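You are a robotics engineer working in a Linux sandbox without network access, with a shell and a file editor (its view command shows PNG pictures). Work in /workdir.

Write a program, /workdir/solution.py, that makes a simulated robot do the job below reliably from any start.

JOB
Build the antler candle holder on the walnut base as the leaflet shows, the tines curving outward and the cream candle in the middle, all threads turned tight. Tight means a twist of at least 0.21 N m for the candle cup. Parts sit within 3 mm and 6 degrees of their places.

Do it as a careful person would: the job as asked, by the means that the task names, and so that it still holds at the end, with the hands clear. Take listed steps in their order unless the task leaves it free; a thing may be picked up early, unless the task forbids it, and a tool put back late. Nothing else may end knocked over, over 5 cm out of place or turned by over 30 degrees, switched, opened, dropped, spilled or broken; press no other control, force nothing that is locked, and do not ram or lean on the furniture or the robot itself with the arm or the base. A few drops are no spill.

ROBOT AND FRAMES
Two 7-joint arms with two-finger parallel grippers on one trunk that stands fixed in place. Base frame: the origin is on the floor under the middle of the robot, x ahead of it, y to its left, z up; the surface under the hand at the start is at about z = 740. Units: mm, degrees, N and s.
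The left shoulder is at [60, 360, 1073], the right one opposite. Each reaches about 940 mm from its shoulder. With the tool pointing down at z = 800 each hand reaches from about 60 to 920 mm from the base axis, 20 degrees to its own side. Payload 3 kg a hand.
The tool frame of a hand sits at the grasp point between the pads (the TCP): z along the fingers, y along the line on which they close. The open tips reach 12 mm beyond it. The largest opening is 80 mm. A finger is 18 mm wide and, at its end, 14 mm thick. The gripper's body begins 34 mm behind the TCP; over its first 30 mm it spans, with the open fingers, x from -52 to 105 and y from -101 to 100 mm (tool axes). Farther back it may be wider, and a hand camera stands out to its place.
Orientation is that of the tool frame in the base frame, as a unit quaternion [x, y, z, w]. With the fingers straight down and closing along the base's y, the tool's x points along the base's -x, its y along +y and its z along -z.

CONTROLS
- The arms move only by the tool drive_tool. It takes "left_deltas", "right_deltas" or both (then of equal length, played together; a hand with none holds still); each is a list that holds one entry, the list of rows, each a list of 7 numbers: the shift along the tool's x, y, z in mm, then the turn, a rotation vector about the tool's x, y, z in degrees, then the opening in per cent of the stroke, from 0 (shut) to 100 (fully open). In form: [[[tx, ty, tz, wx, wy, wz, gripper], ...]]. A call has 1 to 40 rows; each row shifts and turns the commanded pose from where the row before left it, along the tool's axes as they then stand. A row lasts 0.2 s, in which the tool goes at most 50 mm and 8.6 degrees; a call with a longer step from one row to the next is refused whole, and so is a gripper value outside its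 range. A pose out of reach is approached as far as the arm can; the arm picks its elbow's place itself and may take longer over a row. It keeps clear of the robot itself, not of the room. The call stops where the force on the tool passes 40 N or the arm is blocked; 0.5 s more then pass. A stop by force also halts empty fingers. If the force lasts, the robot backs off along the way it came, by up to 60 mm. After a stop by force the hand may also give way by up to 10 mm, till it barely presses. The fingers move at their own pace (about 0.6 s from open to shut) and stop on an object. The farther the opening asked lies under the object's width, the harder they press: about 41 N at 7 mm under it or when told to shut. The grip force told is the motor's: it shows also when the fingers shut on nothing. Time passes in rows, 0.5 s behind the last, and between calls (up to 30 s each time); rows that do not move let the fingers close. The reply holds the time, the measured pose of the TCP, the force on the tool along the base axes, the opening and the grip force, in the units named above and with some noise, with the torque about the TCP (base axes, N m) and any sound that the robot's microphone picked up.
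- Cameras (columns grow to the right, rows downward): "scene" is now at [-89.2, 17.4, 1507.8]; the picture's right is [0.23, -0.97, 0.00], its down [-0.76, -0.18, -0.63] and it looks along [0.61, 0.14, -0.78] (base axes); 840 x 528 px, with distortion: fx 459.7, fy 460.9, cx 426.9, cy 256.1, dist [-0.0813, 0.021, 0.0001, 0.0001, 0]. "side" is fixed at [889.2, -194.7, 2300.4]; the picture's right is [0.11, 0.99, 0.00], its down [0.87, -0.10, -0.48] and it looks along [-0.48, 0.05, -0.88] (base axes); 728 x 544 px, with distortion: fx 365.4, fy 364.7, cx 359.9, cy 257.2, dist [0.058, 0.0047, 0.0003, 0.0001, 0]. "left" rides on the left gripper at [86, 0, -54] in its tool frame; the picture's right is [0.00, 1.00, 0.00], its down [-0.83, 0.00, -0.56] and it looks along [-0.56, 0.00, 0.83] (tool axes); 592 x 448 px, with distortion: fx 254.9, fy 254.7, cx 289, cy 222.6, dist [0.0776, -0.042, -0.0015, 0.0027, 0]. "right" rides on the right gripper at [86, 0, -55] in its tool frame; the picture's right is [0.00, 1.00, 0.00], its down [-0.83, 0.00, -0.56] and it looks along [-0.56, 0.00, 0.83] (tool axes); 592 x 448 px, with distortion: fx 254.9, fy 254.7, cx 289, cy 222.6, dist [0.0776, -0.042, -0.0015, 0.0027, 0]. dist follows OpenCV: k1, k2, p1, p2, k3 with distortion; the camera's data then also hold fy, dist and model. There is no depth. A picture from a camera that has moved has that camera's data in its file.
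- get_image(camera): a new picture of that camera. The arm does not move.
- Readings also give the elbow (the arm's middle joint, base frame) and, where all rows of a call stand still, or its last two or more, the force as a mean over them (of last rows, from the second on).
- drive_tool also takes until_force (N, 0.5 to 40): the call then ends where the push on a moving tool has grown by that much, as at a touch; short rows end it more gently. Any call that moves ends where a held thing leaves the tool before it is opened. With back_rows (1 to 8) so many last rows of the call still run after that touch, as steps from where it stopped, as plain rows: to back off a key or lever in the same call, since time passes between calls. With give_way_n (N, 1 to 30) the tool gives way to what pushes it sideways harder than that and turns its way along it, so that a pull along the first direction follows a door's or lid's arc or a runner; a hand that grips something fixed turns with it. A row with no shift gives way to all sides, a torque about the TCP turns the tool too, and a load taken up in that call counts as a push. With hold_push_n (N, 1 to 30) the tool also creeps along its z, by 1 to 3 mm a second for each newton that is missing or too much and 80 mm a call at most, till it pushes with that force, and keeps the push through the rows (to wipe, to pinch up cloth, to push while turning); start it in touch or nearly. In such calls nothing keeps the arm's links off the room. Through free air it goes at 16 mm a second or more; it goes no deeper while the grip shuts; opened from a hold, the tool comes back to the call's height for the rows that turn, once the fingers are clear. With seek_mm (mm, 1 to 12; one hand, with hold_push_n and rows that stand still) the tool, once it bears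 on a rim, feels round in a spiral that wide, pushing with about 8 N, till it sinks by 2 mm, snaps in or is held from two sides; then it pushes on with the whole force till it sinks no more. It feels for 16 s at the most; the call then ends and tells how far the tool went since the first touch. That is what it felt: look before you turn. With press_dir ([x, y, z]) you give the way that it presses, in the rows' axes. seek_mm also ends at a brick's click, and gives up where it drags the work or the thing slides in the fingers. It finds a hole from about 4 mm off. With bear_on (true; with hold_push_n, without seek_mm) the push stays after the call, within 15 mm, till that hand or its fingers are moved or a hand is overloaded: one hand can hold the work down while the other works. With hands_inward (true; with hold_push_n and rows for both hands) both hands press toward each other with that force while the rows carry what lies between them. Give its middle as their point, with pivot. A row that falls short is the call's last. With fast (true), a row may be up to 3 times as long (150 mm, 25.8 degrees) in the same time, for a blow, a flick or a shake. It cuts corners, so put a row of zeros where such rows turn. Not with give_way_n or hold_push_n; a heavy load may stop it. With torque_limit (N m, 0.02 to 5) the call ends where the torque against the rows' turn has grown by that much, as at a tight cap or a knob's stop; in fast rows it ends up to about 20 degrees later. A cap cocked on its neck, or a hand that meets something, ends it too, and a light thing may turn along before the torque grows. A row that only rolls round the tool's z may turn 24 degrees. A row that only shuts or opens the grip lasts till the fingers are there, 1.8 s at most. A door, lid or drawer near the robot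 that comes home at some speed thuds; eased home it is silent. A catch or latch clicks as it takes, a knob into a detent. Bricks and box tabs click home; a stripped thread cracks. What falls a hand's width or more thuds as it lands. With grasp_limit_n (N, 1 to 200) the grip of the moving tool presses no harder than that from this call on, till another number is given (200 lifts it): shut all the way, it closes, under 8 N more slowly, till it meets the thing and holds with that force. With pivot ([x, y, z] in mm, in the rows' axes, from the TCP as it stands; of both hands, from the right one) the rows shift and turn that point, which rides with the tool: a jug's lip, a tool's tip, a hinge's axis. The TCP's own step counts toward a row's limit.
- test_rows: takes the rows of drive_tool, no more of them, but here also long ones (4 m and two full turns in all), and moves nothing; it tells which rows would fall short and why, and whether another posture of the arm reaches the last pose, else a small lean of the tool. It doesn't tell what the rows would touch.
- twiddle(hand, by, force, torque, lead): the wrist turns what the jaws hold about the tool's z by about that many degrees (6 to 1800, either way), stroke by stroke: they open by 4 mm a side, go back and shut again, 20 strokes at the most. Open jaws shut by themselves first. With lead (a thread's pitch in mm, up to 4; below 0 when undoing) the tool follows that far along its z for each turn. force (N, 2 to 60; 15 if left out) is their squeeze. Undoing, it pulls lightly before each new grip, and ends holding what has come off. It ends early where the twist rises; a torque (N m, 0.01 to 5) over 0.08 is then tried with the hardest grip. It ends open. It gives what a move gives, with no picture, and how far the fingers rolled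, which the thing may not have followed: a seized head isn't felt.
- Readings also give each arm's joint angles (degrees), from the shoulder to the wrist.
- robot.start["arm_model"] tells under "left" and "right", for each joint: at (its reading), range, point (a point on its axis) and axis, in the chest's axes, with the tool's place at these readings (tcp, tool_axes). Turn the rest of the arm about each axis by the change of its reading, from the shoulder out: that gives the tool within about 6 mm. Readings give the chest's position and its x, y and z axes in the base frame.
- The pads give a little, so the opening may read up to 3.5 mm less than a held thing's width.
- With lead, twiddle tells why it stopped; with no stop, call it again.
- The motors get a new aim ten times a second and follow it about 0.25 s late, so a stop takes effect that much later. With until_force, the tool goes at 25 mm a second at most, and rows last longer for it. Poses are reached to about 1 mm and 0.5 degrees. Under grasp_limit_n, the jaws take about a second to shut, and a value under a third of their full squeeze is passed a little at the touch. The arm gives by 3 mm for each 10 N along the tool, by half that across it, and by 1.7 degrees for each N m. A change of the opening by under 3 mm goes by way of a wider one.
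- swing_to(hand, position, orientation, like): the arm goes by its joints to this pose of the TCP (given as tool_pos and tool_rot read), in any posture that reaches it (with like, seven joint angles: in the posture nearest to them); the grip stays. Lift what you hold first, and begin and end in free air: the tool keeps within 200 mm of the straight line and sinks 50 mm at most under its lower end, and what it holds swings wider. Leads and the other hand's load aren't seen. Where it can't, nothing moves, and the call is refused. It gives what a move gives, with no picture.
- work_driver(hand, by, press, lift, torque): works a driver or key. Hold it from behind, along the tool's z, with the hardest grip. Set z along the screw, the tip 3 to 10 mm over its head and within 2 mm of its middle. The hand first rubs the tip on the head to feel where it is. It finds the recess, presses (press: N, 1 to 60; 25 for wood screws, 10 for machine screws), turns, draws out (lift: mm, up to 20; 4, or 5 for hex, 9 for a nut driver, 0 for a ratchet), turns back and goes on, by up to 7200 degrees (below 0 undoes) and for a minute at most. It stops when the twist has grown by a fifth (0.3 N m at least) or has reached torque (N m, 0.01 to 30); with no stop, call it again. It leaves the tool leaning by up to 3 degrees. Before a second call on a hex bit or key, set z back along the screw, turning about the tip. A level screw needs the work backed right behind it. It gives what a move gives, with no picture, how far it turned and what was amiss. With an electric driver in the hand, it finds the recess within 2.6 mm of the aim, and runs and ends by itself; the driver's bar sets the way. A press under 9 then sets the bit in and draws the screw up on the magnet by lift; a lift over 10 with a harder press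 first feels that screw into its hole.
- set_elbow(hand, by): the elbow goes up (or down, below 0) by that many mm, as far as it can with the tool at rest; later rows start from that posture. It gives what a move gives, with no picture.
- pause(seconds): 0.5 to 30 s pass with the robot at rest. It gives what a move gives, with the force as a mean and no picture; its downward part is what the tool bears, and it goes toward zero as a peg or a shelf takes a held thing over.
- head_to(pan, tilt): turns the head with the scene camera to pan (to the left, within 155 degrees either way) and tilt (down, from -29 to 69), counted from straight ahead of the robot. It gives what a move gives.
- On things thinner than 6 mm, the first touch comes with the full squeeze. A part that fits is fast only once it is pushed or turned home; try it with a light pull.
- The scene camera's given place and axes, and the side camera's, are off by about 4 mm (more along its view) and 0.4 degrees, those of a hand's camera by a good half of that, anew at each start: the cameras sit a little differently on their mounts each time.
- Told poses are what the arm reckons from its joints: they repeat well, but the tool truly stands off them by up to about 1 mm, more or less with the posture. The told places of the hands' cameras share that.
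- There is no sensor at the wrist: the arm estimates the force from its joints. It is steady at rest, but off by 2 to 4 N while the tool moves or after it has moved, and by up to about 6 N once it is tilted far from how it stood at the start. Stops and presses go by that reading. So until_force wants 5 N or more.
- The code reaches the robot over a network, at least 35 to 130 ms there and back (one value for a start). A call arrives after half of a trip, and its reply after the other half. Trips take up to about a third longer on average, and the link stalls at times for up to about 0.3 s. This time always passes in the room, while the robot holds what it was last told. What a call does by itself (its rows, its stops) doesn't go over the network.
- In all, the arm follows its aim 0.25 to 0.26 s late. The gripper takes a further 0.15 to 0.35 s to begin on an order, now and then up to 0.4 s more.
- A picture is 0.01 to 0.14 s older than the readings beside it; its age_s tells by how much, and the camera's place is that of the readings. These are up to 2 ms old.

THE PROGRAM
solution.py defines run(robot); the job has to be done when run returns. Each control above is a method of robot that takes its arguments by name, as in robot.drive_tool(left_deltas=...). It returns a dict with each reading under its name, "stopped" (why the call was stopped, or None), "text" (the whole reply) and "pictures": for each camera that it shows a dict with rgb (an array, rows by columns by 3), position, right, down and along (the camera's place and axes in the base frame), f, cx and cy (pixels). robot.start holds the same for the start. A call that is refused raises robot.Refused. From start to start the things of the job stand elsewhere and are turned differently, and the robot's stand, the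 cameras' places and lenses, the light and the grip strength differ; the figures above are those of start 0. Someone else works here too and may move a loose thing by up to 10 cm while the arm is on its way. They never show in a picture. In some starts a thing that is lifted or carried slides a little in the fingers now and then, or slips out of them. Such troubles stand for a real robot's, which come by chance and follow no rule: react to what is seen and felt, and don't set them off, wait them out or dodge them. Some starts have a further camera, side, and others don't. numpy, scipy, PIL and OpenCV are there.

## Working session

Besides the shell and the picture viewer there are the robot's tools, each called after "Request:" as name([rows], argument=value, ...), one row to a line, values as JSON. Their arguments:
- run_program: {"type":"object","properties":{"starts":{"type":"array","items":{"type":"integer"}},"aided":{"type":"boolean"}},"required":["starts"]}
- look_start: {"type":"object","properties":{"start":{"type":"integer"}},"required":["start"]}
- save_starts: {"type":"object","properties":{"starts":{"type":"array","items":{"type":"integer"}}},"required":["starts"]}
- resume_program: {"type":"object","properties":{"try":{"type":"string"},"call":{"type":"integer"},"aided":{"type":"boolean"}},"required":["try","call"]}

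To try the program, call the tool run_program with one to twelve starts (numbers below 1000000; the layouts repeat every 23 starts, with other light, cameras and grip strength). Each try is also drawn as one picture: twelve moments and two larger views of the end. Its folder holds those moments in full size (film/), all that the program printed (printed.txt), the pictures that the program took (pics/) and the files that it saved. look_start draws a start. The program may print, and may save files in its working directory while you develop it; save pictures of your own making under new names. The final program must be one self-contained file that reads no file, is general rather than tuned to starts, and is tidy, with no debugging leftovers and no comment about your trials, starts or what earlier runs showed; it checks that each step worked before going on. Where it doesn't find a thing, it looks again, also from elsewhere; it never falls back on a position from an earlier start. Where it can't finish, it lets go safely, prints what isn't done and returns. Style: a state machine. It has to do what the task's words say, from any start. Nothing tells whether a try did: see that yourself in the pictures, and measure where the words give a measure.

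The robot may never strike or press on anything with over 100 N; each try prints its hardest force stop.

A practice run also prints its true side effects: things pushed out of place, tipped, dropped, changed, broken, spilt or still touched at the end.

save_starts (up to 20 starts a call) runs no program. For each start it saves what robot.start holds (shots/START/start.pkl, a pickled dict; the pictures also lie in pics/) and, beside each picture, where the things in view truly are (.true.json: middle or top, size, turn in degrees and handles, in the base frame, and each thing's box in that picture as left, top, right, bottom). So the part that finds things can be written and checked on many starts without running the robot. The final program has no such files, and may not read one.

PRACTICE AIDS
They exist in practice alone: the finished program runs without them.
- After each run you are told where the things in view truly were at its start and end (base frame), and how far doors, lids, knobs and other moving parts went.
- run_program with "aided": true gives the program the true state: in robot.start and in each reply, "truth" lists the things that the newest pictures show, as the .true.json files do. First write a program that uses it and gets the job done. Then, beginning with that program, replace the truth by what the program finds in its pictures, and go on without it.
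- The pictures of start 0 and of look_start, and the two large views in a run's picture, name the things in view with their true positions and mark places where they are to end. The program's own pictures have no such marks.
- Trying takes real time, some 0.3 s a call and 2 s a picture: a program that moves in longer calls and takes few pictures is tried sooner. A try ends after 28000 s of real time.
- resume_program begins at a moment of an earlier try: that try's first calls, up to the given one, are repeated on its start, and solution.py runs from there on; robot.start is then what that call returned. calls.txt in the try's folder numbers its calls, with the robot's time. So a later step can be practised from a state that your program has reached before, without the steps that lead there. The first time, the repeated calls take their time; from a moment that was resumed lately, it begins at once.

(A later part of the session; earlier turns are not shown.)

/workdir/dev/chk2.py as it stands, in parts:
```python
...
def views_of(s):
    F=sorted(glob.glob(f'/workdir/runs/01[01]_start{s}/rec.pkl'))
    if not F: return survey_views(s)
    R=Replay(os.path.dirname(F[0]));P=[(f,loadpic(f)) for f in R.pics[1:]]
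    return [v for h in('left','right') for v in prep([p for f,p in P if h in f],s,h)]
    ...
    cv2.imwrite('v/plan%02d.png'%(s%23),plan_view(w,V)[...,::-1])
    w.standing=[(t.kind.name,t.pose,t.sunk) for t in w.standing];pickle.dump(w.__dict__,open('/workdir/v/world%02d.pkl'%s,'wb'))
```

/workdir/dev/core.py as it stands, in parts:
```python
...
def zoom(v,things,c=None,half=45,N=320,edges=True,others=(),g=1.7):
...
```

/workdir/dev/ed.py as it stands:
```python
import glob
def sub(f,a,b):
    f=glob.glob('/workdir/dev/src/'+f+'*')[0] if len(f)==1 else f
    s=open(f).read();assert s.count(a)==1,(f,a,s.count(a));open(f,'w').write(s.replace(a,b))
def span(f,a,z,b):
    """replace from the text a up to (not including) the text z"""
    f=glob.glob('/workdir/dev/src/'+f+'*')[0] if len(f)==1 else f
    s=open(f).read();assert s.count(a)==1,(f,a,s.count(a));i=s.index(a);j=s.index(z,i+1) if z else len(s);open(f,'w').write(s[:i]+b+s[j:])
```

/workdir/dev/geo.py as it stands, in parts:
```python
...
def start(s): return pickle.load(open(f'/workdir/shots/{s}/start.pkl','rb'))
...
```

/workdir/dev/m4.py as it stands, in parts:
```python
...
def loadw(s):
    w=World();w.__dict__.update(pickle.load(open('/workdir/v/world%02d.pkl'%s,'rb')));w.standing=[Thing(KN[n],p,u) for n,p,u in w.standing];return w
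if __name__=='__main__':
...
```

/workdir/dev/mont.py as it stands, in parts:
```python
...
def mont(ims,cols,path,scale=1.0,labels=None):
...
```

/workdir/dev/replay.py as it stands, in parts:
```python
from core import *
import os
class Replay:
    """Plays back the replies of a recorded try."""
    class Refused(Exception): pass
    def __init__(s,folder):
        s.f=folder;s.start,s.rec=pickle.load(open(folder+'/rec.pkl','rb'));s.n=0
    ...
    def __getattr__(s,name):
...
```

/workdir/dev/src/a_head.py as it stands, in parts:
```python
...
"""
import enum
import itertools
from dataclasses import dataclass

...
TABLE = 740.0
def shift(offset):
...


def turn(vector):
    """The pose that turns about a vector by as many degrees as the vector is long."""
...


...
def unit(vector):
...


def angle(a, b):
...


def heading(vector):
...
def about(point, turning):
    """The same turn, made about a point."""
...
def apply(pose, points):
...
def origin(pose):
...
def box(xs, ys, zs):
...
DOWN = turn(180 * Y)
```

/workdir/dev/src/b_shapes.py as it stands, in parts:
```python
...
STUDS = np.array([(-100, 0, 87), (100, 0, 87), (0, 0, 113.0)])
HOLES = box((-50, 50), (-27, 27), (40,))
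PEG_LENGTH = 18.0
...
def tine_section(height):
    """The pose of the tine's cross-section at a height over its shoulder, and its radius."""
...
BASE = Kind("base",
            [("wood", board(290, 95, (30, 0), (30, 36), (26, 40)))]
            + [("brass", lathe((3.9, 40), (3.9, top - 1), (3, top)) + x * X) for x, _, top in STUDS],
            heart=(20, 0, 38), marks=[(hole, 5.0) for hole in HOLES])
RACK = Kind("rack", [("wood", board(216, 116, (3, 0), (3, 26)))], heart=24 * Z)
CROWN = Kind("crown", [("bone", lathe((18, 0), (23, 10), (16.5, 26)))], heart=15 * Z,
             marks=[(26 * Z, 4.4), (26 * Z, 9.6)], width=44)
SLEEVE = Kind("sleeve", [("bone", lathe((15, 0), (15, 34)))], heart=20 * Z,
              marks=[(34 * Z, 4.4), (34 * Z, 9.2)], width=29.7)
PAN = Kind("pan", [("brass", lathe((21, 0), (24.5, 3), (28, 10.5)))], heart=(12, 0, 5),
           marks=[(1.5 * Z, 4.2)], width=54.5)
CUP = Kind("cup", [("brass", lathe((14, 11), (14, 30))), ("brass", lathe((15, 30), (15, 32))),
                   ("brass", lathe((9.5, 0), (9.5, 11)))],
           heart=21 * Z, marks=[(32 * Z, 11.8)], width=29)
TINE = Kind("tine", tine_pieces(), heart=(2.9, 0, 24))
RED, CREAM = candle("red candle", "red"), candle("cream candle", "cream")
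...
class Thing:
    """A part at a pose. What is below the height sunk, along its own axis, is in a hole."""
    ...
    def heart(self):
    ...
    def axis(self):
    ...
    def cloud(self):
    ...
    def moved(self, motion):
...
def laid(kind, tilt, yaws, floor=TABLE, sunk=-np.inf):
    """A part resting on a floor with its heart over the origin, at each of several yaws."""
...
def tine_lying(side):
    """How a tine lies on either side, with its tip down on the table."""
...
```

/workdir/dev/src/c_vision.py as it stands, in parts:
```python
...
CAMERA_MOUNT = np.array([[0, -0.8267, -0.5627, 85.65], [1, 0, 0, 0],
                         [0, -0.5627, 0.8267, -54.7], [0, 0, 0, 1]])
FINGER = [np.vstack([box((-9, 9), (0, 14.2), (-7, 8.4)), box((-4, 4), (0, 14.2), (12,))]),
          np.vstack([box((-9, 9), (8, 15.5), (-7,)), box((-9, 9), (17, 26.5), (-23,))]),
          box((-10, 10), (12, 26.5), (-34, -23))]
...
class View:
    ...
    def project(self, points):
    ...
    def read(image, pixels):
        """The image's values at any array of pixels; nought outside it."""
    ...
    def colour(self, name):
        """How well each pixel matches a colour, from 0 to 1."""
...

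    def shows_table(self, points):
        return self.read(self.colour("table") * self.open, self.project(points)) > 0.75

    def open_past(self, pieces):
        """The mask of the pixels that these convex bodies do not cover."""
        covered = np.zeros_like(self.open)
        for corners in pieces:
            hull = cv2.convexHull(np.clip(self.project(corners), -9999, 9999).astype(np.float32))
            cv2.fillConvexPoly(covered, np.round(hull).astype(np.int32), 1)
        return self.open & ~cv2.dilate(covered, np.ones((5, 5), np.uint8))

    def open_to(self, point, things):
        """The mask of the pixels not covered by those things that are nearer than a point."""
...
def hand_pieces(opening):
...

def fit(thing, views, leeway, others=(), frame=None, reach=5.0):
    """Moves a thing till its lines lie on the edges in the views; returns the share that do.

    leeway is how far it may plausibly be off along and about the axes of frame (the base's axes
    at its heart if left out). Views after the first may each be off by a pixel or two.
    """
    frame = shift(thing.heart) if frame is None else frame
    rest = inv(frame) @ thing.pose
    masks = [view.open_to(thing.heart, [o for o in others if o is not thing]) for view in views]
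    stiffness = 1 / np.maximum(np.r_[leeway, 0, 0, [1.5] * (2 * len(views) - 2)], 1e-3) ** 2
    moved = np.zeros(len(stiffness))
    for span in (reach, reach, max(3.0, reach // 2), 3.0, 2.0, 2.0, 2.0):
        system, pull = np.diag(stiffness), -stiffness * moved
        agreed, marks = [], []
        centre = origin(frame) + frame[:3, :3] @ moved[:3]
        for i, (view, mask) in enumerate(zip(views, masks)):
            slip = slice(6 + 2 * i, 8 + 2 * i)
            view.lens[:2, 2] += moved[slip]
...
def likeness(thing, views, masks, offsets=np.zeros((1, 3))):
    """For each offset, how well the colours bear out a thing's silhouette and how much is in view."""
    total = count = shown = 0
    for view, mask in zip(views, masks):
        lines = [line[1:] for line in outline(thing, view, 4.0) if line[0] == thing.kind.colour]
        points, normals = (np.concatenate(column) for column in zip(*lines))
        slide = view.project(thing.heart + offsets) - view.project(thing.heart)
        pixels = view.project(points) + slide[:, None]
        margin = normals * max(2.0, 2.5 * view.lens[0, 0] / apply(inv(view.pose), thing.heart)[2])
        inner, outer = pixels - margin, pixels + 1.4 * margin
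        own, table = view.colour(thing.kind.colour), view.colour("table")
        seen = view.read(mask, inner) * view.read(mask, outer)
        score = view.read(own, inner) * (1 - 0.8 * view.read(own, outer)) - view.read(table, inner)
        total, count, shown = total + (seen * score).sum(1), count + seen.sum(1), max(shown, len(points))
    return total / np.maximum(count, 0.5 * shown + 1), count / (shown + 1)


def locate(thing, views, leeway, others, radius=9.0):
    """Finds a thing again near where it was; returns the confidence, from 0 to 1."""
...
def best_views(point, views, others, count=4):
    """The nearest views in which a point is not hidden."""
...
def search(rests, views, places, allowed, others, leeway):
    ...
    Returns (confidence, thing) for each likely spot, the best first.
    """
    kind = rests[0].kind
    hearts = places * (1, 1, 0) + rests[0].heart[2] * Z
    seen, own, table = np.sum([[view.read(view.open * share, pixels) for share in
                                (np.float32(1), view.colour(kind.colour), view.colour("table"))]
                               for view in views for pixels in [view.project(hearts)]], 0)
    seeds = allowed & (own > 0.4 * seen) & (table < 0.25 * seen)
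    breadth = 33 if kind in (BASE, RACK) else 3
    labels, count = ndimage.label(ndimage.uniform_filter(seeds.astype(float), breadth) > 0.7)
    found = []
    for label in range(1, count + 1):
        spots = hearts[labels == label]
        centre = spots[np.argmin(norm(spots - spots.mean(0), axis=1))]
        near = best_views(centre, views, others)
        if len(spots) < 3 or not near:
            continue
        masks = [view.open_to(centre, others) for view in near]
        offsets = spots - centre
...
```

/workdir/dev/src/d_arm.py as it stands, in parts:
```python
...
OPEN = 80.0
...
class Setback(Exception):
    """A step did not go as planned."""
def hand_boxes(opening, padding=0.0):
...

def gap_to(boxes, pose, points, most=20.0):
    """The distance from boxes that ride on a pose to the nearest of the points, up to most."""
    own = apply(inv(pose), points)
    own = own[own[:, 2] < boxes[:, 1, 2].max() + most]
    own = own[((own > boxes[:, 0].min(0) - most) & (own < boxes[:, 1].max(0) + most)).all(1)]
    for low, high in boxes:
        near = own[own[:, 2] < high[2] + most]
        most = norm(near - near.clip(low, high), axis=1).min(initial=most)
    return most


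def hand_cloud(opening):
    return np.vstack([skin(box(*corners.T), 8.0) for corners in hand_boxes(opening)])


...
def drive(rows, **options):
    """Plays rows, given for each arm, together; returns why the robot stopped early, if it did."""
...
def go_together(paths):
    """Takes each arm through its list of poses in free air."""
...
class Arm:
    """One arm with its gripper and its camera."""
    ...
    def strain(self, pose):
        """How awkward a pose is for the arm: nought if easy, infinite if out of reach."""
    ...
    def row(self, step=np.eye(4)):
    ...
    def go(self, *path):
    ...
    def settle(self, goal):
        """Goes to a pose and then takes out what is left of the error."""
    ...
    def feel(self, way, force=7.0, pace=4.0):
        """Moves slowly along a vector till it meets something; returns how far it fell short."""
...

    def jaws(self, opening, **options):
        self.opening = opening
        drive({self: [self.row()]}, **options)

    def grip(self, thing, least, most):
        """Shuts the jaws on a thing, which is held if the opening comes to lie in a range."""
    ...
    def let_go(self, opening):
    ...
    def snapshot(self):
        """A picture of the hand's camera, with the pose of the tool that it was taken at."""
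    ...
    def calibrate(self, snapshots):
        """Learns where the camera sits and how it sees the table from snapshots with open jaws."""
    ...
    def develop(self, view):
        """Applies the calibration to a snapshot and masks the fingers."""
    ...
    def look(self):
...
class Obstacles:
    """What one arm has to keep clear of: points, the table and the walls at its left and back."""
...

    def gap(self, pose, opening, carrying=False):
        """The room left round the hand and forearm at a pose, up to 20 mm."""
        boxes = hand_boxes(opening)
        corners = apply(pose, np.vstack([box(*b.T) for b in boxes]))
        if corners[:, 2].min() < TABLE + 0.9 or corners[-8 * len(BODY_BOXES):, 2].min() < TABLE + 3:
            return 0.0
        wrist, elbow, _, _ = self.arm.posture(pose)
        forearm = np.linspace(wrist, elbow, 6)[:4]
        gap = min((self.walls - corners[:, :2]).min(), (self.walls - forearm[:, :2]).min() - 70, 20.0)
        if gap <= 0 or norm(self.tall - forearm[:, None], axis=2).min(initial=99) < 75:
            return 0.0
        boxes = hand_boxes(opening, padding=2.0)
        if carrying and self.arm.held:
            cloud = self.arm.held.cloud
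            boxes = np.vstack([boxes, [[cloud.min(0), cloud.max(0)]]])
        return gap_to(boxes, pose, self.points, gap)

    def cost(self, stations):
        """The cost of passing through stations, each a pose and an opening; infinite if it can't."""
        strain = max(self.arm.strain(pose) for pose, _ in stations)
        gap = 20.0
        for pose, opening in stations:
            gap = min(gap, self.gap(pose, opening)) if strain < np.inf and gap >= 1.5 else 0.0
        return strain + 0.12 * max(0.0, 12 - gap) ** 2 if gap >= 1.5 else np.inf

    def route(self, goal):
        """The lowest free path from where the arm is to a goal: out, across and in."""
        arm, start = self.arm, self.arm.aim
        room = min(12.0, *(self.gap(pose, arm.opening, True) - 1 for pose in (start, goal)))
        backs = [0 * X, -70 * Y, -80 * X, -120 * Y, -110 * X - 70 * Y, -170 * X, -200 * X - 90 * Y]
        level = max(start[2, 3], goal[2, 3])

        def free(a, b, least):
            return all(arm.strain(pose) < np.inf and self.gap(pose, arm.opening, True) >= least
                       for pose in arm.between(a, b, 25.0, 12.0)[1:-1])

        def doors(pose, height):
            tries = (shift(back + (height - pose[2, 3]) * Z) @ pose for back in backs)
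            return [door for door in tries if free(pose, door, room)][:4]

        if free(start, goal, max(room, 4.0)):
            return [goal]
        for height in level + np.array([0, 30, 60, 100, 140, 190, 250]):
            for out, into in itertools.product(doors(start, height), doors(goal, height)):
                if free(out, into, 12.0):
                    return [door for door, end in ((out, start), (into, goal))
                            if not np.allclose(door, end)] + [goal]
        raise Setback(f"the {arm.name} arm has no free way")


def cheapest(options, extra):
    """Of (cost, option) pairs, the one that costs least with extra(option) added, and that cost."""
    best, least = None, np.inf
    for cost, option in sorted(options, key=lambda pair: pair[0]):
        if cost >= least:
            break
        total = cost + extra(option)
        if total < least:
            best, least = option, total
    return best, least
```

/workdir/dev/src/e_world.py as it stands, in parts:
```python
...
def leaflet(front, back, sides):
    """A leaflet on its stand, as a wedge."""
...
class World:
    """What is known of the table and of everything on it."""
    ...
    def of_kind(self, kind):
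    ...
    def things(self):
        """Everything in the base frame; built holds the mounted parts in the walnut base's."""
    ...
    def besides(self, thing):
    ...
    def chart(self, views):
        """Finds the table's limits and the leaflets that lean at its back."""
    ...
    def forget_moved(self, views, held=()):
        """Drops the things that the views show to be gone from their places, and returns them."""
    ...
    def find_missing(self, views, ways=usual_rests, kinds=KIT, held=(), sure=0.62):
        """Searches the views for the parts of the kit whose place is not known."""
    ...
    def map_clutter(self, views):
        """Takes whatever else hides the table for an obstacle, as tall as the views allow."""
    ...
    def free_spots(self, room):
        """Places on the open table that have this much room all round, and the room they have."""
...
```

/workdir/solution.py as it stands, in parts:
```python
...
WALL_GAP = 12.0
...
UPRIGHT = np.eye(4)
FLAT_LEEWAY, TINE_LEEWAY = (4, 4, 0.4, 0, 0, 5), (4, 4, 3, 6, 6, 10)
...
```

View /workdir/v/a.png

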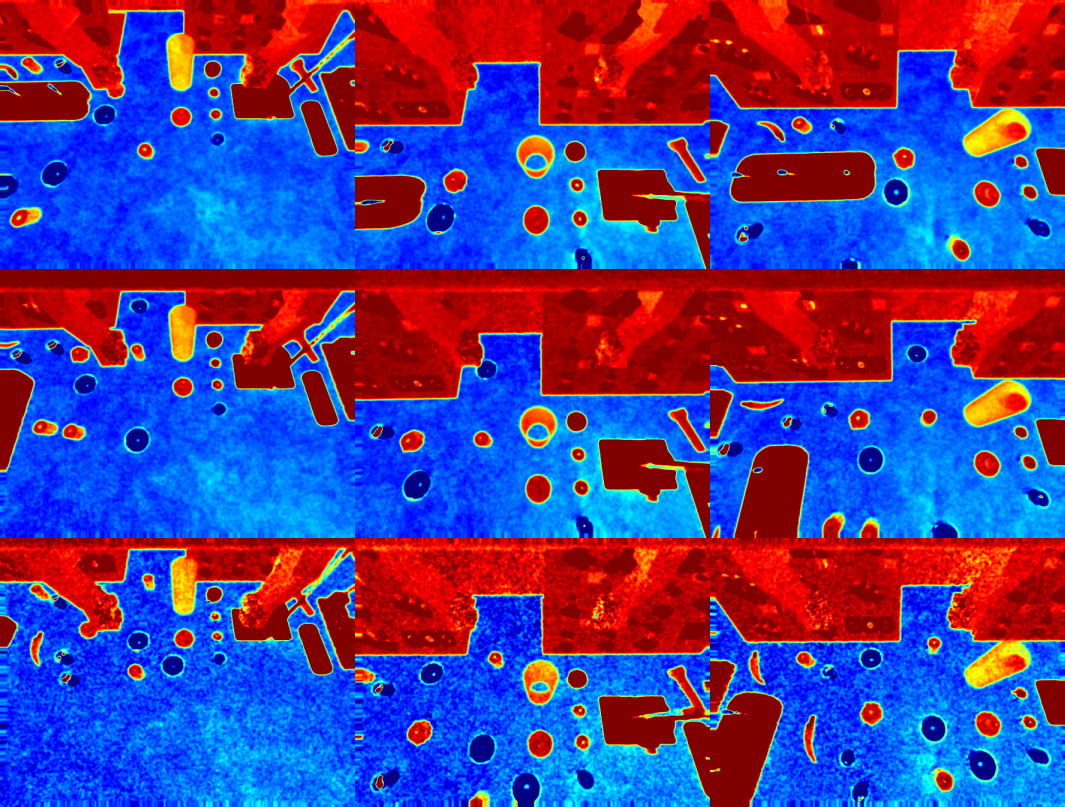

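```bash
cd /workdir/dev && python - <<'EOF'
from ed import *
span('c','    def shows_table(','    def open_past(','''    @functools.cached_property
    def bare_table(self):
        """The mask of the open table, without the patches that are seen through hollow things."""
        untinted = cv2.GaussianBlur(self.tone[..., 0] + self.tone[..., 1] / 2, (0, 0), 1.0) < 0.095
        labels, _ = ndimage.label((self.colour("table") * self.open > 0.6) & untinted)
        return ((labels > 0) & (np.bincount(labels.ravel())[labels] > 1800)).astype(np.uint8)

    def shows_table(self, points):
        return self.read(self.bare_table, self.project(points)) > 0

''')
sub('a','import enum\n','import enum\nimport functools\n')
sub('c','''    breadth = 33 if kind in (BASE, RACK) else 3
    labels, count = ndimage.label(ndimage.uniform_filter(seeds.astype(float), breadth) > 0.7)
''','''    if kind.colour == "wood":
        seeds = (ndimage.uniform_filter(seeds * 1.0, 33) > 0.4) & ndimage.minimum_filter(table < 0.4 * seen, 27)
    labels, count = ndimage.label(ndimage.uniform_filter(seeds * 1.0, 3) > 0.7)
''')
EOF
cat > src/f_plan.py <<'EOF'


# ----------------------------------------------------------------------------- planning

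LOOK_BACK = 55.0
LOWEST_GRIP = 13.5
LEANS = (0, 15, -15, 30, -28, 45, -42, 58)
GRIP_HEIGHTS = {CROWN: [17], SLEEVE: [25], PAN: [LOWEST_GRIP], CUP: [26], RED: [60], CREAM: [60],
                TINE: [11, 24, 38, 52, -9]}
TAKE_HEIGHT = 50.0


@dataclass(eq=False)
class Seat:
    """Where a part ends, in the walnut base's frame, and how far it slides in to get there."""

    kind: Kind
    pose: np.ndarray
    depth: float


def leaflet_steps():
    """The leaflet's steps in order. Within a step the middle comes last, as it stands highest."""
    def on_studs(kinds, height, depth):
        return [Seat(kind, shift(stud + (height - STUDS[0, 2]) * Z), depth) for kind, stud in zip(kinds, STUDS)]

    return ([Seat(CROWN, shift(40 * Z), 73)] + on_studs([SLEEVE] * 3, 40, 47)
            + on_studs([PAN] * 3, 74, 13) + on_studs([CUP] * 3, 76.5, 10.5)
            + [Seat(TINE, shift(hole) @ turn(90 * np.sign(hole[1]) * Z), PEG_LENGTH) for hole in HOLES]
            + on_studs([RED, RED, CREAM], 90.5, 18))


@dataclass(eq=False)
class Grasp:
    """A way to take a thing: the tool's pose in the thing's frame and what the jaws will read."""

    thing: Thing
    hold: np.ndarray
    width: float
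    opening: float

    @property
    def pose(self):
        return self.thing.pose @ self.hold

    @property
    def back(self):
        """The way from the grasp to the pose that the hand looks and comes from."""
        return LOOK_BACK * unit(Z - 0.5 * self.pose[:3, 2])

    @property
    def stations(self):
        return [(shift(share * self.back) @ self.pose, self.opening) for share in (0, 1, 0.3, 0.6)]


def over_table(pose):
    """The pose, raised as far as the fingertips need to clear the table."""
    return shift(max(0, TABLE + LOWEST_GRIP - 12 - apply(pose, FINGER[0])[:, 2].min()) * Z) @ pose


def with_openings(thing, pose, width, penalty, least_play=8.0):
    for extra, cost in ((10, 0), (0, 2)):
        yield penalty + cost, Grasp(thing, inv(thing.pose) @ pose, width, min(OPEN, width + least_play + extra))


def grasps_from_above(thing, heights=None, leans=LEANS, most_skew=32):
    """Yields (cost, grasp) for the ways to close the jaws across a thing's axis."""
    for rank, height in enumerate(heights or GRIP_HEIGHTS[thing.kind]):
        section, width = shift(height * Z), thing.kind.width
        if thing.kind is TINE:
            section, radius = tine_section(height)
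            width = 2 * radius
        section = thing.pose @ section
        along = section[:3, 2]
        for yaw, lean in itertools.product(heading(along) + np.arange(0, 360, 15), leans):
            pose = shift(origin(section)) @ turn(yaw * Z) @ DOWN @ turn(lean * Y)
            skew = abs(90 - angle(pose[:3, 1], along))
            if skew < most_skew:
                yield from with_openings(thing, over_table(pose), width,
                                         0.1 * abs(lean) + 0.25 * skew + 0.5 * rank ** 2, 8 + 0.5 * skew)


def tine_takes(tine):
    """Yields (cost, grasp) for the ways to take a tine from its tip, so that its peg is free."""
    section, radius = tine_section(TAKE_HEIGHT)
    for slant, spin in itertools.product((26, 16, 6), (0, 180, 25, -25, 155, 205)):
        hold = shift(origin(section)) @ turn(slant * Y) @ turn(spin * Z) @ DOWN
        yield 0.1 * (26 - slant) + (4 if spin % 180 else 0), Grasp(tine, hold, 2 * radius + 1, 30.0)


def mounting_grasps(thing):
    """The grasps with which a thing can go straight to its seat."""
    if thing.axis[2] < 0.9:
        return []
    return tine_takes(thing) if thing.kind is TINE else grasps_from_above(thing, leans=[0])


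def offering_grasps(thing):
    """The grasps with which a lying tine can be held out to the other hand, tip first."""
    if thing.kind is not TINE or abs(thing.axis[2]) > 0.4:
        return []
    return [(cost, grasp) for cost, grasp in grasps_from_above(thing, GRIP_HEIGHTS[TINE][:1], [0], 5)
            if grasp.pose[:3, 0] @ thing.axis < 0]


def mounting_poses(seat, base, held):
    """Yields (cost, pose) for the tool's poses that put a held part in its seat."""
    for yaw in [0] if held.kind is TINE else range(0, 360, 15):
        pose = base.pose @ seat.pose @ turn(yaw * Z) @ inv(held.pose)
        yield 3 * abs(pose[:3, 0] @ base.pose[:3, 0]), pose


def drop_height(seat, held):
    """How far over its seat a part has to be let go, lest the stud meet the palm."""
    return max(0.0, seat.depth - origin(held.pose)[2] - 29)


def mounting_stations(seat, held, pose, opening):
    return [(shift(height * Z) @ pose, opening) for height in (drop_height(seat, held), seat.depth + 25)]


def overhead(x, y, yaw=0.0, height=370.0):
    """The tool's pose that puts the hand's camera over a place, looking steeply down."""
    tool = turn(yaw * Z) @ turn(15 * Y) @ DOWN
    return shift((x, y, TABLE + height) - apply(tool, origin(CAMERA_MOUNT))) @ tool


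def facing(point, distance, yaw, lean):
    """The tool's pose from which the hand's camera looks straight at a point."""
    tool = turn(yaw * Z) @ DOWN @ turn(lean * Y)
    return shift(point - apply(tool @ CAMERA_MOUNT, distance * Z)) @ tool
EOF
cat > src/g_job.py <<'EOF'


# ----------------------------------------------------------------------------- the job

MOST_SETBACKS, MOST_SETBACKS_A_STEP = 30, 7
BASE_LEEWAY = (5, 5, 0.7, 0, 0, 4)
# Where to try for the hole, along the tool's x and y, when a part lands on its rim.
POKES = [(0, 0), (1.3, 0), (-1.3, 0), (0, 1.3), (0, -1.3), (2.6, 0), (-2.6, 0),
         (1.5, 1.5), (-1.5, 1.5), (1.5, -1.5), (-1.5, -1.5)]
THREAD_PITCH, THREAD_LENGTH = 1.25, 5.6
STROKE, LIGHT_GRIP, TIGHT = 216.0, 8.0, 0.3


class State(enum.Enum):
    WAKE = enum.auto()
    SURVEY = enum.auto()
    CHOOSE = enum.auto()
    SEEK = enum.auto()
    PICK = enum.auto()
    SET_DOWN = enum.auto()
    HAND_OVER = enum.auto()
    MOUNT = enum.auto()
    SCREW = enum.auto()
    CHECK = enum.auto()
    RECOVER = enum.auto()
    FINISH = enum.auto()
    END = enum.auto()


class Job:
    """The state machine. Each state is the method of its name, which returns the next state."""

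    def __init__(self, robot):
        self.robot = robot
        self.left, self.right = Arm(robot, "left"), Arm(robot, "right")
        self.world = World()
        self.seats = leaflet_steps()
        self.arm = self.grasp = self.purpose = None
        self.failed_grasps = []
        self.setbacks = []

    def run(self):
        state = State.WAKE
        while state is not State.END:
            try:
                state = getattr(self, state.name.lower())()
            except (Setback, self.robot.Refused) as trouble:
                print(f"{state.name}: {trouble}")
                self.setbacks.append(len(self.seats))
                state = State.END if state is State.FINISH else State.RECOVER

    # ------------------------------------------------------------------------- moving

    def other(self, arm):
        return self.right if arm is self.left else self.left

    def parking(self, arm):
        if arm is self.left:
            return shift((370, self.world.edge - 140, TABLE + 280)) @ DOWN
        return shift((330, -520, TABLE + 280)) @ DOWN

    def obstacles(self, arm, without=None, other_pose=None):
        """What an arm has to avoid, with the other hand where it is or at a given pose."""
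        other = self.other(arm)
        hand = apply(other.pose if other_pose is None else other_pose, hand_cloud(round(other.width)))
        return Obstacles(arm, np.vstack([self.world.cloud(without), hand]),
                         self.world.back, self.world.edge + WALL_GAP)

    def alone(self, arm, without=None):
        """What an arm has to avoid once the other one is parked."""
        return self.obstacles(arm, without, self.parking(self.other(arm)))

    def travel(self, arm, goal):
        arm.go(*self.obstacles(arm).route(goal))

    def park(self, arm):
        if norm(origin(arm.pose) - origin(self.parking(arm))) > 15:
            self.travel(arm, self.parking(arm))

    # ------------------------------------------------------------------------- looking

    def sweep(self):
        """Takes both cameras over the table and returns each arm's snapshots."""
        edge = self.world.edge
        tour = [(overhead(430, edge - 410), overhead(430, edge - 830)),
                (overhead(680, edge - 410), overhead(680, edge - 830)),
                (overhead(680, edge - 170), overhead(680, edge - 620)),
                (overhead(780, edge - 45, -90), overhead(430, edge - 620)),
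                (overhead(520, edge - 45, -90),)]
        snapshots = {self.left: [], self.right: []}
        for stop in tour:
            goals = dict(zip(snapshots, stop))
            for arm, goal in goals.items():
                while arm.strain(goal) > 6 and goal[0, 3] > 400:
                    goal[0, 3] -= 10
                if stop is tour[0] and self.world.standing:
                    self.travel(arm, goal)
                arm.opening = OPEN
            go_together({arm: [goal] for arm, goal in goals.items()})
            for arm in goals:
                snapshots[arm].append(arm.snapshot())
        return snapshots

    def take_in(self, views):
        """Brings what is known of the table up to date with views of all of it."""
        self.world.forget_moved(views)
        self.world.find_missing(views)
        self.world.map_clutter(views)

    def find_base(self, view, pivot, extra=()):
        """Measures the base afresh; it may have turned about the point last worked at."""
        base = self.world.base
        for yaw in (0, 4, -4, 8, -8, 13, -13, 19, -19):
            motion = about(pivot, turn(yaw * Z))
            trial = base.moved(motion)
            trial.pose[2, 3] = TABLE
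            others = ([t for t in self.world.standing if t is not base] + list(extra)
                      + [part.moved(trial.pose) for part in self.world.built])
            if fit(trial, [view], BASE_LEEWAY, others, reach=10.0) > 0.55:
                base.pose = trial.pose
                return
        raise Setback("the base is not where it was")

    def gauge(self, arm, view):
        """Measures how the held part sits in the fingers."""
        part = arm.held.moved(view.tool)
        leeway = (1.5, 1, 1.5, 3, 1.5, 5) if part.kind is TINE else (3, 0.3, 0.3, 0, 0, 0)
        agreement = fit(part, [view], leeway, frame=view.tool, reach=6.0)
        if agreement > 0.4:
            arm.held = part.moved(inv(view.tool))
        return agreement

    # ------------------------------------------------------------------------- choosing

    def best_mounting(self, held, opening):
        """The best pose of the left tool for putting a held part in the next seat, and its cost."""
        seat, obstacles = self.seats[0], self.alone(self.left)
        return cheapest(mounting_poses(seat, self.world.base, held),
                        lambda pose: obstacles.cost(mounting_stations(seat, held, pose, opening)))

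    def best_grasp(self, things):
        """The best (arm, purpose, grasp) for getting one of these things on its way, and its cost."""
        options = []
        for thing in things:
            for arm, purpose, detour, grasps in (
                    (self.left, State.MOUNT, 0, mounting_grasps(thing)),
                    (self.right, State.HAND_OVER, 5, offering_grasps(thing)),
                    (self.left, State.SET_DOWN, 20, grasps_from_above(thing)),
                    (self.right, State.SET_DOWN, 20, grasps_from_above(thing))):
                options += [(cost + detour, (arm, purpose, grasp)) for cost, grasp in grasps]
        obstacles = functools.cache(lambda arm, thing: self.alone(arm, thing).around(thing.heart))

        def cost(option):
            arm, purpose, grasp = option
            total = obstacles(arm, grasp.thing).cost(grasp.stations)
            total += 6 * sum(np.allclose(grasp.pose, pose, atol=(0.3, 0.3, 0.3, 8)) for pose in self.failed_grasps)
            if total < np.inf and purpose is State.MOUNT and grasp.thing.kind is TINE:
                total += self.best_mounting(Thing(TINE, inv(grasp.hold)), grasp.opening)[1]
            return total

        return cheapest(options, cost)

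    def best_place(self, arm):
        """The pose in which to leave the held part on the table, so that it can go on from there."""
        held = arm.held
        taker, next_grasps = ((self.right, offering_grasps) if held.kind is TINE
                              else (self.left, mounting_grasps))
        tilts = [tine_lying(1), tine_lying(-1)] if held.kind is TINE else [UPRIGHT]
        rests = [rest for tilt in tilts for rest in laid(held.kind, tilt, range(0, 360, 30))]
        handy = np.array([450, self.world.edge - 540, TABLE])
        own, takers = self.alone(arm), self.alone(taker)
        spots = [(0.02 * norm(spot - handy) + 0.15 * max(0, 90 - room), spot)
                 for spot, room in self.world.free_spots(55 if held.kind is TINE else 45)]
        options = [(cost, rest.moved(shift(spot * (1, 1, 0))))
                   for cost, spot in sorted(spots, key=lambda pair: pair[0])[:150:5] for rest in rests
                   if (rest.pose @ inv(held.pose))[2, 2] < -0.3]

        def cost(thing):
            total = own.cost(Grasp(thing, inv(held.pose), 0, min(OPEN, arm.width + 18)).stations)
            if total < np.inf:
                total += cheapest(next_grasps(thing), lambda grasp: takers.cost(grasp.stations))[1]
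            return total

        return cheapest(options, cost)[0]

    def best_meeting(self):
        """Where the right hand holds its tine out, and the grasp with which the left one takes it."""
        takes = [(cost + self.best_mounting(Thing(TINE, inv(grasp.hold)), grasp.opening)[1], grasp)
                 for cost, grasp in tine_takes(self.right.held)]
        offers = [(0.03 * (height + abs(yaw) + abs(y)),
                   shift((470, y, TABLE + height)) @ turn((90 + yaw) * Z) @ turn(-tilt * Y) @ DOWN)
                  for y in (0, -80, 80) for height in (110, 170) for yaw in (0, -25) for tilt in (60, 45)]
        rights = self.alone(self.right)

        def cost(option):
            offer, take = option
            pose = offer @ self.right.held.pose @ take.hold
            total = rights.cost([(offer, 40), (offer @ shift(-70 * Z), 40)])
            if total < np.inf:
                stations = [(pose @ shift(-back * Z), take.opening) for back in (0, 25, LOOK_BACK)]
                total += self.obstacles(self.left, other_pose=offer).cost(stations)
            return total

        return cheapest([(a + b, (offer, take)) for a, offer in offers for b, take in takes], cost)[0]

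    # ------------------------------------------------------------------------- the states

    def wake(self):
        """Finds the table's limits, calibrates the cameras and takes the first look round."""
        first = self.left.snapshot()
        self.left.calibrate([first])
        self.world.chart([self.left.develop(first)])
        views = []
        for arm, snapshots in self.sweep().items():
            arm.calibrate(snapshots)
            views += [arm.develop(snapshot) for snapshot in snapshots]
        self.world.chart(views)
        self.take_in(views)
        return State.CHOOSE

    def survey(self):
        """Looks over the whole table again."""
        self.take_in([arm.develop(snapshot) for arm, snapshots in self.sweep().items() for snapshot in snapshots])
        return State.CHOOSE

    def choose(self):
        """Decides which part is taken next, by which arm and how."""
        if not self.seats:
            return State.FINISH
        choice, _ = self.best_grasp(self.world.of_kind(self.seats[0].kind))
        if choice is None:
            return State.SEEK
        self.arm, self.purpose, self.grasp = choice
        return State.PICK

    def seek(self):
        raise Setback(f"no {self.seats[0].kind.name} is to be had")

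    def pick(self):
        """Looks at the chosen part from close by, grips it and lifts it."""
        arm, grasp, thing = self.arm, self.grasp, self.grasp.thing
        self.failed_grasps.append(grasp.pose)
        self.park(self.other(arm))
        self.travel(arm, shift(grasp.back) @ grasp.pose)
        leeway = TINE_LEEWAY if thing.kind is TINE else FLAT_LEEWAY
        if locate(thing, [arm.look()], np.multiply(leeway, (1, 1, 0.1, 0.5, 0.5, 0.5)),
                  self.world.besides(thing)) < 0.45:
            self.world.standing.remove(thing)
            raise Setback(f"the {thing.kind.name} is not where it was")
        goal = over_table(grasp.pose)
        arm.jaws(grasp.opening)
        arm.go(shift(0.8 * grasp.back) @ goal)
        if arm.feel(origin(goal) - origin(arm.pose), force=9.0, pace=5.0) > 4:
            raise Setback(f"the fingers met something on the way to the {thing.kind.name}")
        arm.grip(thing, 0.8 * grasp.width - 2, 1.1 * grasp.width + 5)
        self.world.standing.remove(thing)
        arm.go(shift(28 * Z) @ arm.aim, shift(grasp.back) @ arm.aim)
        self.failed_grasps.pop()
        return self.purpose

    def set_down(self):
        """Leaves the held part on a free place of the table."""
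        arm = self.left if self.left.held else self.right
        thing = self.best_place(arm)
        if thing is None:
            raise Setback(f"there is no free place for the {arm.held.kind.name}")
        grasp = Grasp(thing, inv(arm.held.pose), arm.width, min(OPEN, arm.width + 18))
        self.park(self.other(arm))
        self.travel(arm, shift(25 * Z) @ grasp.pose)
        if arm.feel(-28 * Z, force=6.0, pace=5.0) > 20:
            raise Setback(f"something is in the way of the {thing.kind.name}")
        arm.let_go(grasp.opening)
        self.world.standing.append(thing)
        arm.go(shift(grasp.back) @ arm.aim)
        return State.CHOOSE

    def hand_over(self):
        """The right hand holds its tine up and the left one takes it by the tip."""
        left, right = self.left, self.right
        meeting = self.best_meeting()
        if meeting is None:
            raise Setback("the hands have no room to meet")
        offer, take = meeting
        self.travel(right, offer)
        tine = right.load
        hand = [apply(right.pose, piece) for piece in hand_pieces(right.width)]
        obstacles, views = self.obstacles(left), []
        ready = tine.pose @ take.hold @ shift(-LOOK_BACK * Z)
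        aside, _ = cheapest([(0.1 * abs(abs(spin) - 90) + 5 * pose[:3, 0] @ -offer[:3, 2], pose)
                             for spin in (90, -90, 60, -60) for pose in [ready @ turn(spin * Z)]],
                            lambda pose: obstacles.cost([(pose, OPEN)]))
        left.opening = OPEN
        for pose in ([] if aside is None else [aside]) + [ready]:
            self.travel(left, pose)
            view = left.look()
            view.open = view.open_past(hand)
            views.insert(0, view)
        if fit(tine, views, (3, 3, 3, 6, 6, 6), frame=right.pose, reach=8.0, slack=0.4) < 0.4:
            raise Setback("the tine has shifted in the right hand")
        goal = tine.pose @ take.hold
        left.jaws(take.opening)
        left.settle(goal @ shift(-40 * Z))
        if left.feel(origin(goal) - origin(left.pose), force=9.0, pace=5.0) > 3:
            raise Setback("the left hand met something on the way to the tine")
        left.grip(tine, take.width - 5, take.width + 5)
        right.let_go(40)
        right.go(right.aim @ shift(-70 * Z))
        return State.MOUNT

    def mount(self):
        """Lines the held part up with its seat and feels it in."""
        arm, seat = self.left, self.seats[0]
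        self.gauge(arm, arm.look())
        self.park(self.right)
        opening = min(OPEN, arm.width + 14)
        goal, _ = self.best_mounting(arm.held, opening)
        if goal is None:
            raise Setback(f"the seat of the {seat.kind.name} is out of reach")
        place = inv(self.world.base.pose) @ goal @ arm.held.pose
        self.travel(arm, shift((seat.depth + 25) * Z) @ goal)
        view = arm.look()
        self.find_base(view, self.world.base.heart, [arm.load])
        goal = self.world.base.pose @ place @ inv(arm.held.pose)
        stop = THREAD_LENGTH if seat.kind is CUP else drop_height(seat, arm.held)
        for poke in POKES:
            aside = goal[:3, :2] @ poke * (1, 1, 0)
            arm.settle(shift((seat.depth + 3) * Z + aside) @ goal)
            arm.feel((stop - seat.depth - 4.5) * Z, force=8.0, pace=3.0)
            if (arm.pose - goal)[2, 3] < seat.depth - 3:
                break
            arm.go(shift(4 * Z) @ arm.aim)
        else:
            raise Setback(f"the {seat.kind.name} does not find its seat")
        if seat.kind is CUP:
            return State.SCREW
        if seat.kind is not CROWN:
            arm.feel((goal - arm.pose)[2, 3] * Z - 6 * Z, force=18.0, pace=3.0)
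            if (arm.pose - goal)[2, 3] > 3:
                raise Setback(f"the {seat.kind.name} does not go home")
        arm.let_go(opening)
        return State.CHECK

    def twist(self):
        """The torque about the vertical on the left tool at rest."""
        return np.mean([self.robot.pause(seconds=0.5)["left_torque"][2] for _ in range(4)])

    def screw(self):
        """Runs the cup down with a light grip, which slips at the bottom, and then tightens it."""
        arm = self.left
        opening = arm.width + 11
        arm.let_go(opening)
        first = arm.roll_range.mean() - STROKE / 2
        arm.roll_by(first - arm.roll)
        for stroke in range(1, 14):
            arm.jaws(0.0, grasp_limit_n=LIGHT_GRIP)
            if abs(arm.width - CUP.width) > 4:
                raise Setback("the cup is not on its stud")
            arm.roll_by(STROKE, lead=THREAD_PITCH)
            arm.jaws(opening)
            if stroke * STROKE < 360 * THREAD_LENGTH / THREAD_PITCH + 90:
                arm.roll_by(-STROKE)
                continue
            arm.roll_by(-STROKE / 2)
            arm.jaws(0.0, grasp_limit_n=200)
            arm.press(8.0)
            arm.roll_by(40, pace=1.5, torque_limit=TIGHT + 0.15)
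            loaded = self.twist()
            arm.jaws(opening)
            if loaded - self.twist() >= TIGHT:
                return State.CHECK
            arm.roll_by(-STROKE / 2 - 20, lead=2 * THREAD_PITCH)
        raise Setback("the cup does not come tight")

    def check(self):
        """Backs off and sees that the part is in its seat."""
        arm, seat = self.left, self.seats[0]
        arm.go(arm.aim @ shift(-45 * Z))
        view = arm.look()
        part = Thing(seat.kind, seat.pose, seat.depth if seat.kind in (RED, CREAM) else 0.0)
        self.world.built.append(part)
        self.seats.pop(0)
        self.find_base(view, origin(self.world.base.pose @ seat.pose))
        return State.CHOOSE

    def recover(self):
        """Gets the hands clear and empty after a setback, or gives up after too many."""
        if len(self.setbacks) > MOST_SETBACKS or self.setbacks.count(len(self.seats)) > MOST_SETBACKS_A_STEP:
            return State.FINISH
        for arm in (self.left, self.right):
            if self.obstacles(arm).gap(arm.pose, arm.width, carrying=True) < 15:
                arm.go(shift(45 * Z) @ arm.aim)
        return State.SET_DOWN if self.left.held or self.right.held else State.SURVEY

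    def finish(self):
        """Takes the hands clear and tells what is not done."""
        if self.seats:
            print("Not done:", ", ".join(seat.kind.name for seat in self.seats))
        self.park(self.right)
        self.park(self.left)
        return State.END


def run(robot):
    Job(robot).run()
EOF
python - <<'EOF'
from ed import *
sub('c','frame=None, reach=5.0):','frame=None, reach=5.0, slack=1.5):')
sub('c','may each be off by a pixel or two.','may each be off by slack pixels or so.')
sub('c','[1.5] * (2 * len(views) - 2)','[slack] * (2 * len(views) - 2)')
sub('d','def hand_cloud(','@functools.cache\ndef hand_cloud(')
sub('d','''    def jaws(self''','''    def press(self, force):
        """Pushes along the tool with a force, which stays on after it."""
        drive({self: [self.row()] * 3}, hold_push_n=force)
        self.aim = self.pose

    def roll_by(self, degrees, lead=0.0, pace=24.0, **options):
        """Rolls about the tool's axis, going along it by lead for each full turn."""
        count = int(np.ceil(abs(degrees) / pace))
        step = shift(lead * degrees / 360 / count * Z) @ turn(0.9999 * degrees / count * Z)
        drive({self: [self.row(step)] * count}, **options)
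        self.aim = self.pose

    def jaws(self''')
sub('d','''    def gap(self, pose''','''    def around(self, point):
        """The same, without what is far from a point."""
        self.points = self.points[norm(self.points - point, axis=1) < 380]
        return self

    def gap(self, pose''')
EOF
cat > m6.py <<'EOF'
# dry planning of a whole job on the saved worlds, with a robot that only keeps its poses
from m4 import *
import core
class Dry:
    class Refused(Exception):pass
    def __init__(s,st): s.start=st;s.r=dict(st,stopped=None);s.t=0
    def drive_tool(s,**k):
        s.r=dict(s.r);n=0
        for h in('left','right'):
            if h+'_deltas' in k:
                P=shift(s.r[h+'_tool_pos']);P[:3,:3]=Rotation.from_quat(s.r[h+'_tool_rot']).as_matrix();n=len(k[h+'_deltas'][0])
                for r in k[h+'_deltas'][0]:
                    assert norm(r[:3])<=50 and (norm(r[3:6])<=8.6 or norm(r[3:5])<1e-6),r
                    P=P@shift(r[:3])@turn(r[3:6])
                s.r[h+'_tool_pos']=origin(P);s.r[h+'_tool_rot']=Rotation.from_matrix(P[:3,:3]).as_quat();s.r[h+'_gripper_width']=r[6]*.8 or s.w[h]
        s.t+=n*.2+.6;return s.r
class FakeView:
    open=None
    def open_past(s,p):pass
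core.locate=lambda *a,**k:1;core.fit=lambda *a,**k:1
Arm.look=lambda s:FakeView();Job.gauge=Job.find_base=lambda *a:1
def scr(s): s.left.let_go(40);return State.CHECK
Job.screw=scr
for s in map(int,sys.argv[1:]):
    R=Dry(start(s));j=Job(R);j.world=w=loadw(s);R.w={};o=[];t0=time.time();st=State.CHOOSE;T={}
    while st is not State.END:
        try:
            t1=time.time();nx=getattr(j,st.name.lower())();T[st.name[:4]]=T.get(st.name[:4],0)+time.time()-t1
            if nx is State.PICK:
                g=j.grasp;R.w={'left':12,j.arm.name:g.width};lean=angle(g.pose[:3,2],-Z)
                if j.purpose is State.SET_DOWN:o.append('%s:%s%s'%(g.thing.kind.name[:3],j.arm.name[0],'%.0f'%lean if lean>2 else ''))
                if len(o)>25: break
            if nx is State.SEEK: o.append('NO %s %s'%(j.seats[0].kind.name,[t.heart[:2].round().tolist() for t in w.of_kind(j.seats[0].kind)]));j.seats.pop(0);nx=State.CHOOSE
            st=nx
        except Setback as e: o.append('FAIL %s %s %s'%(st.name,j.seats[0].kind.name,e));break
    print(s,'sim %.0f cpu %.0f'%(R.t,time.time()-t0),{k:round(v) for k,v in T.items() if v>8},*o,flush=True)
EOF
python - <<'EOF'
from ed import *
sub('/workdir/dev/chk2.py',"    w.standing=[(t.kind","    w.leaflets=[(t.kind.corners[:,0].min(),w.back,(t.kind.corners[:,1].min(),t.kind.corners[:,1].max())) for t in w.leaflets]\n    w.standing=[(t.kind")
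sub('/workdir/dev/m4.py',";return w",";w.leaflets=[leaflet(*l) for l in w.leaflets];return w")
EOF
cd ..; (python dev/chk2.py $(seq 0 2 21) & python dev/chk2.py $(seq 1 2 21); wait) | sort -n | grep -v "\[\] MISSING \[\]"; cd dev; timeout 300 python m6.py 2
```

```text
1 27s 545.0 ['tine c0.67 e5 [713. 475. 793.]'] MISSING []
4 26s 542.5 [] MISSING ['tine']
5 12s 542.5 ['tine c0.65 e2 [806. 527. 749.]'] MISSING []
9 11s 542.5 [] MISSING ['tine']
10 14s 595.0 ['tine c0.84 e7 [692. 553. 750.]'] MISSING []
11 11s 640.0 ['tine c0.67 e4 [679. 626. 748.]'] MISSING []
14 20s 547.5 [] MISSING ['tine']
15 20s 542.5 ['tine c0.63 e152 [617. 353. 790.]'] MISSING []
17 14s 592.5 ['tine c0.74 e19 [782. 547. 748.]'] MISSING ['base']
18 14s 542.5 ['tine c0.63 e6 [600. 511. 750.]'] MISSING []
20 24s 540.0 ['tine c0.72 e6 [471. 327. 749.]'] MISSING ['tine']
21 29s 645.0 [] MISSING ['tine']
2 sim 311 cpu 45 {'SET_': 31} pan:r cup:r15 tin:l FAIL SET_DOWN tine there is no free place for the tine
```

```bash
cd /workdir/dev && cat > m5.py <<'EOF'
from m4 import *
V=views_of(17);w=World();w.chart(V)
for x in(557,577,597,617):
    t=Thing(BASE,shift((x,196+(x-597)*.1,740))@turn(6*Z))
    near=best_views(np.array([590,196,778.]),V,w.things,8)
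    print(x,[np.round(likeness(t,[v],[v.open_to(t.heart,w.things)]),2).ravel().tolist() for v in near])
print([origin(v.pose).round() for v in near])
t=Thing(BASE,shift((597,196,740))@turn(6*Z))
mont([zoom(v,[t],half=200,N=330) for v in near[:4]],4,'../v/a.png')
EOF
python m5.py
```

```text
557 [[0.62, 0.53], [0.32, 0.99], [0.48, 0.7], [0.4, 0.51], [-0.05, 0.86], [0.11, 0.86]]
577 [[0.65, 0.59], [0.43, 0.99], [0.44, 0.75], [0.43, 0.57], [0.04, 0.82], [0.19, 0.81]]
597 [[0.8, 0.65], [0.94, 0.99], [0.59, 0.82], [0.53, 0.62], [0.53, 0.77], [0.75, 0.78]]
617 [[0.36, 0.7], [0.51, 0.99], [0.21, 0.94], [0.12, 0.68], [0.43, 0.73], [0.61, 0.73]]
[array([ 660.,  183., 1112.]), array([ 430.,  182., 1112.]), array([ 600.,  -29., 1115.]), array([ 670.,  423., 1112.]), array([ 430.,  423., 1111.]), array([ 430.,  -28., 1116.])]
```

View /workdir/v/a.png

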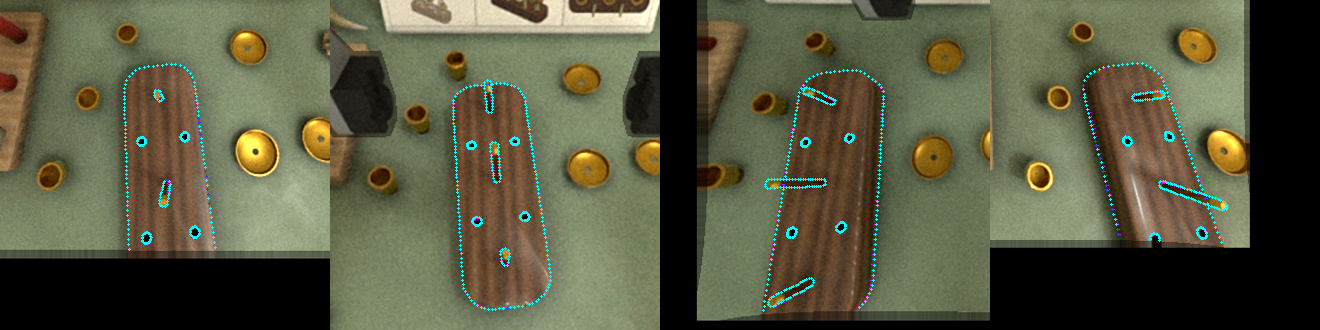

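```bash
cd /workdir/dev && python - <<'EOF'
from ed import *
sub('c','''        margin = normals * max(2.0, 2.5 * view.lens[0, 0] / apply(inv(view.pose), thing.heart)[2])
''','''        scale = view.lens[0, 0] / apply(inv(view.pose), thing.heart)[2]
        margin = normals * max(2.0, 2.5 * scale, 0.05 * (thing.kind.radius - 30) * scale)
''')
sub('f','        return self.thing.pose @ self.hold\n','        return over_table(self.thing.pose @ self.hold)\n')
sub('f','with_openings(thing, over_table(pose), width,','with_openings(thing, pose, width,')
sub('g','goal = over_table(grasp.pose)','goal = grasp.pose')
span('d','def cheapest(',None,'''def cheapest(options, extra, patience=80):
    """Of (cost, option) pairs, one that costs little with extra(option) added, and that cost."""
    best, least = None, np.inf
    for cost, option in sorted(options, key=lambda pair: pair[0]):
        patience -= best is not None
        if cost + 1 >= least or (patience < 0 and cost + 6 >= least):
            break
        total = cost + extra(option)
        if total < least:
            best, least = option, total
    return best, least
''')
sub('d','''def gap_to(''','''@functools.cache
def hand_corners(opening):
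    return np.vstack([box(*corners.T) for corners in hand_boxes(opening)])


def gap_to(''')
sub('d','''        boxes = hand_boxes(opening)
        corners = apply(pose, np.vstack([box(*b.T) for b in boxes]))
''','''        corners = apply(pose, hand_corners(round(opening)))
''')
span('d','        strain = max(self.arm.strain(pose) for','    def route','''        strain, gap = 0.0, 12.0
        for pose, opening in stations:
            strain = max(strain, self.arm.strain(pose))
            if strain == np.inf or (gap := min(gap, self.gap(pose, opening))) < 1.5:
                return np.inf
        return strain + 0.12 * (12 - gap) ** 2

''')
EOF
cd ..; python dev/chk2.py 17;cd dev; (timeout 550 python m6.py $(seq 0 2 21) & timeout 550 python m6.py $(seq 1 2 21); wait) | sort -n
```

```text
17 11s 592.5 ['tine c0.74 e19 [782. 547. 748.]'] MISSING []
0 sim 364 cpu 207 {'SET_': 192} cro:r15 NO sleeve [[864.0, -160.0]] cup:r cup:r tin:l FAIL SET_DOWN tine there is no free place for the tine
1 sim 290 cpu 113 {'SET_': 100} cro:r15 NO pan [[920.0, -180.0]] cup:l15 tin:r FAIL SET_DOWN tine there is no free place for the tine
2 sim 310 cpu 38 {'SET_': 27} pan:r cup:r15 tin:l FAIL SET_DOWN tine there is no free place for the tine
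3 sim 306 cpu 79 {'SET_': 65} sle:r15 pan:r15 tin:l FAIL SET_DOWN tine there is no free place for the tine
4 sim 460 cpu 122 {'CHOO': 8, 'SET_': 101} cro:r15 NO sleeve [[853.0, -233.0]] cup:r45 NO tine [[912.0, 411.0]] NO tine [[912.0, 411.0]]
5 sim 304 cpu 121 {'CHOO': 9, 'SET_': 104} sle:r cup:r30 tin:l30 FAIL SET_DOWN tine there is no free place for the tine
6 sim 623 cpu 125 {'CHOO': 21, 'PICK': 10, 'SET_': 85} cro:r15 sle:r NO pan [[839.0, -161.0]] tin:l tin:l45 tin:l45
7 sim 277 cpu 35 {'SET_': 21} sle:r15 tin:l28 FAIL SET_DOWN tine there is no free place for the tine
9 sim 238 cpu 14 {} tin:l FAIL SET_DOWN tine there is no free place for the tine
11 sim 468 cpu 67 {'CHOO': 14, 'PICK': 10, 'MOUN': 11, 'SET_': 31} tin:l NO tine [[821.0, 604.0], [679.0, 626.0]] NO tine [[821.0, 604.0], [679.0, 626.0]] red:l42
13 sim 325 cpu 98 {'CHOO': 8, 'SET_': 82} cro:r sle:r NO pan [[872.0, -171.0]] NO cup [[619.0, 503.0]] tin:l15 tin:l15 FAIL SET_DOWN tine there is no free place for the tine
```

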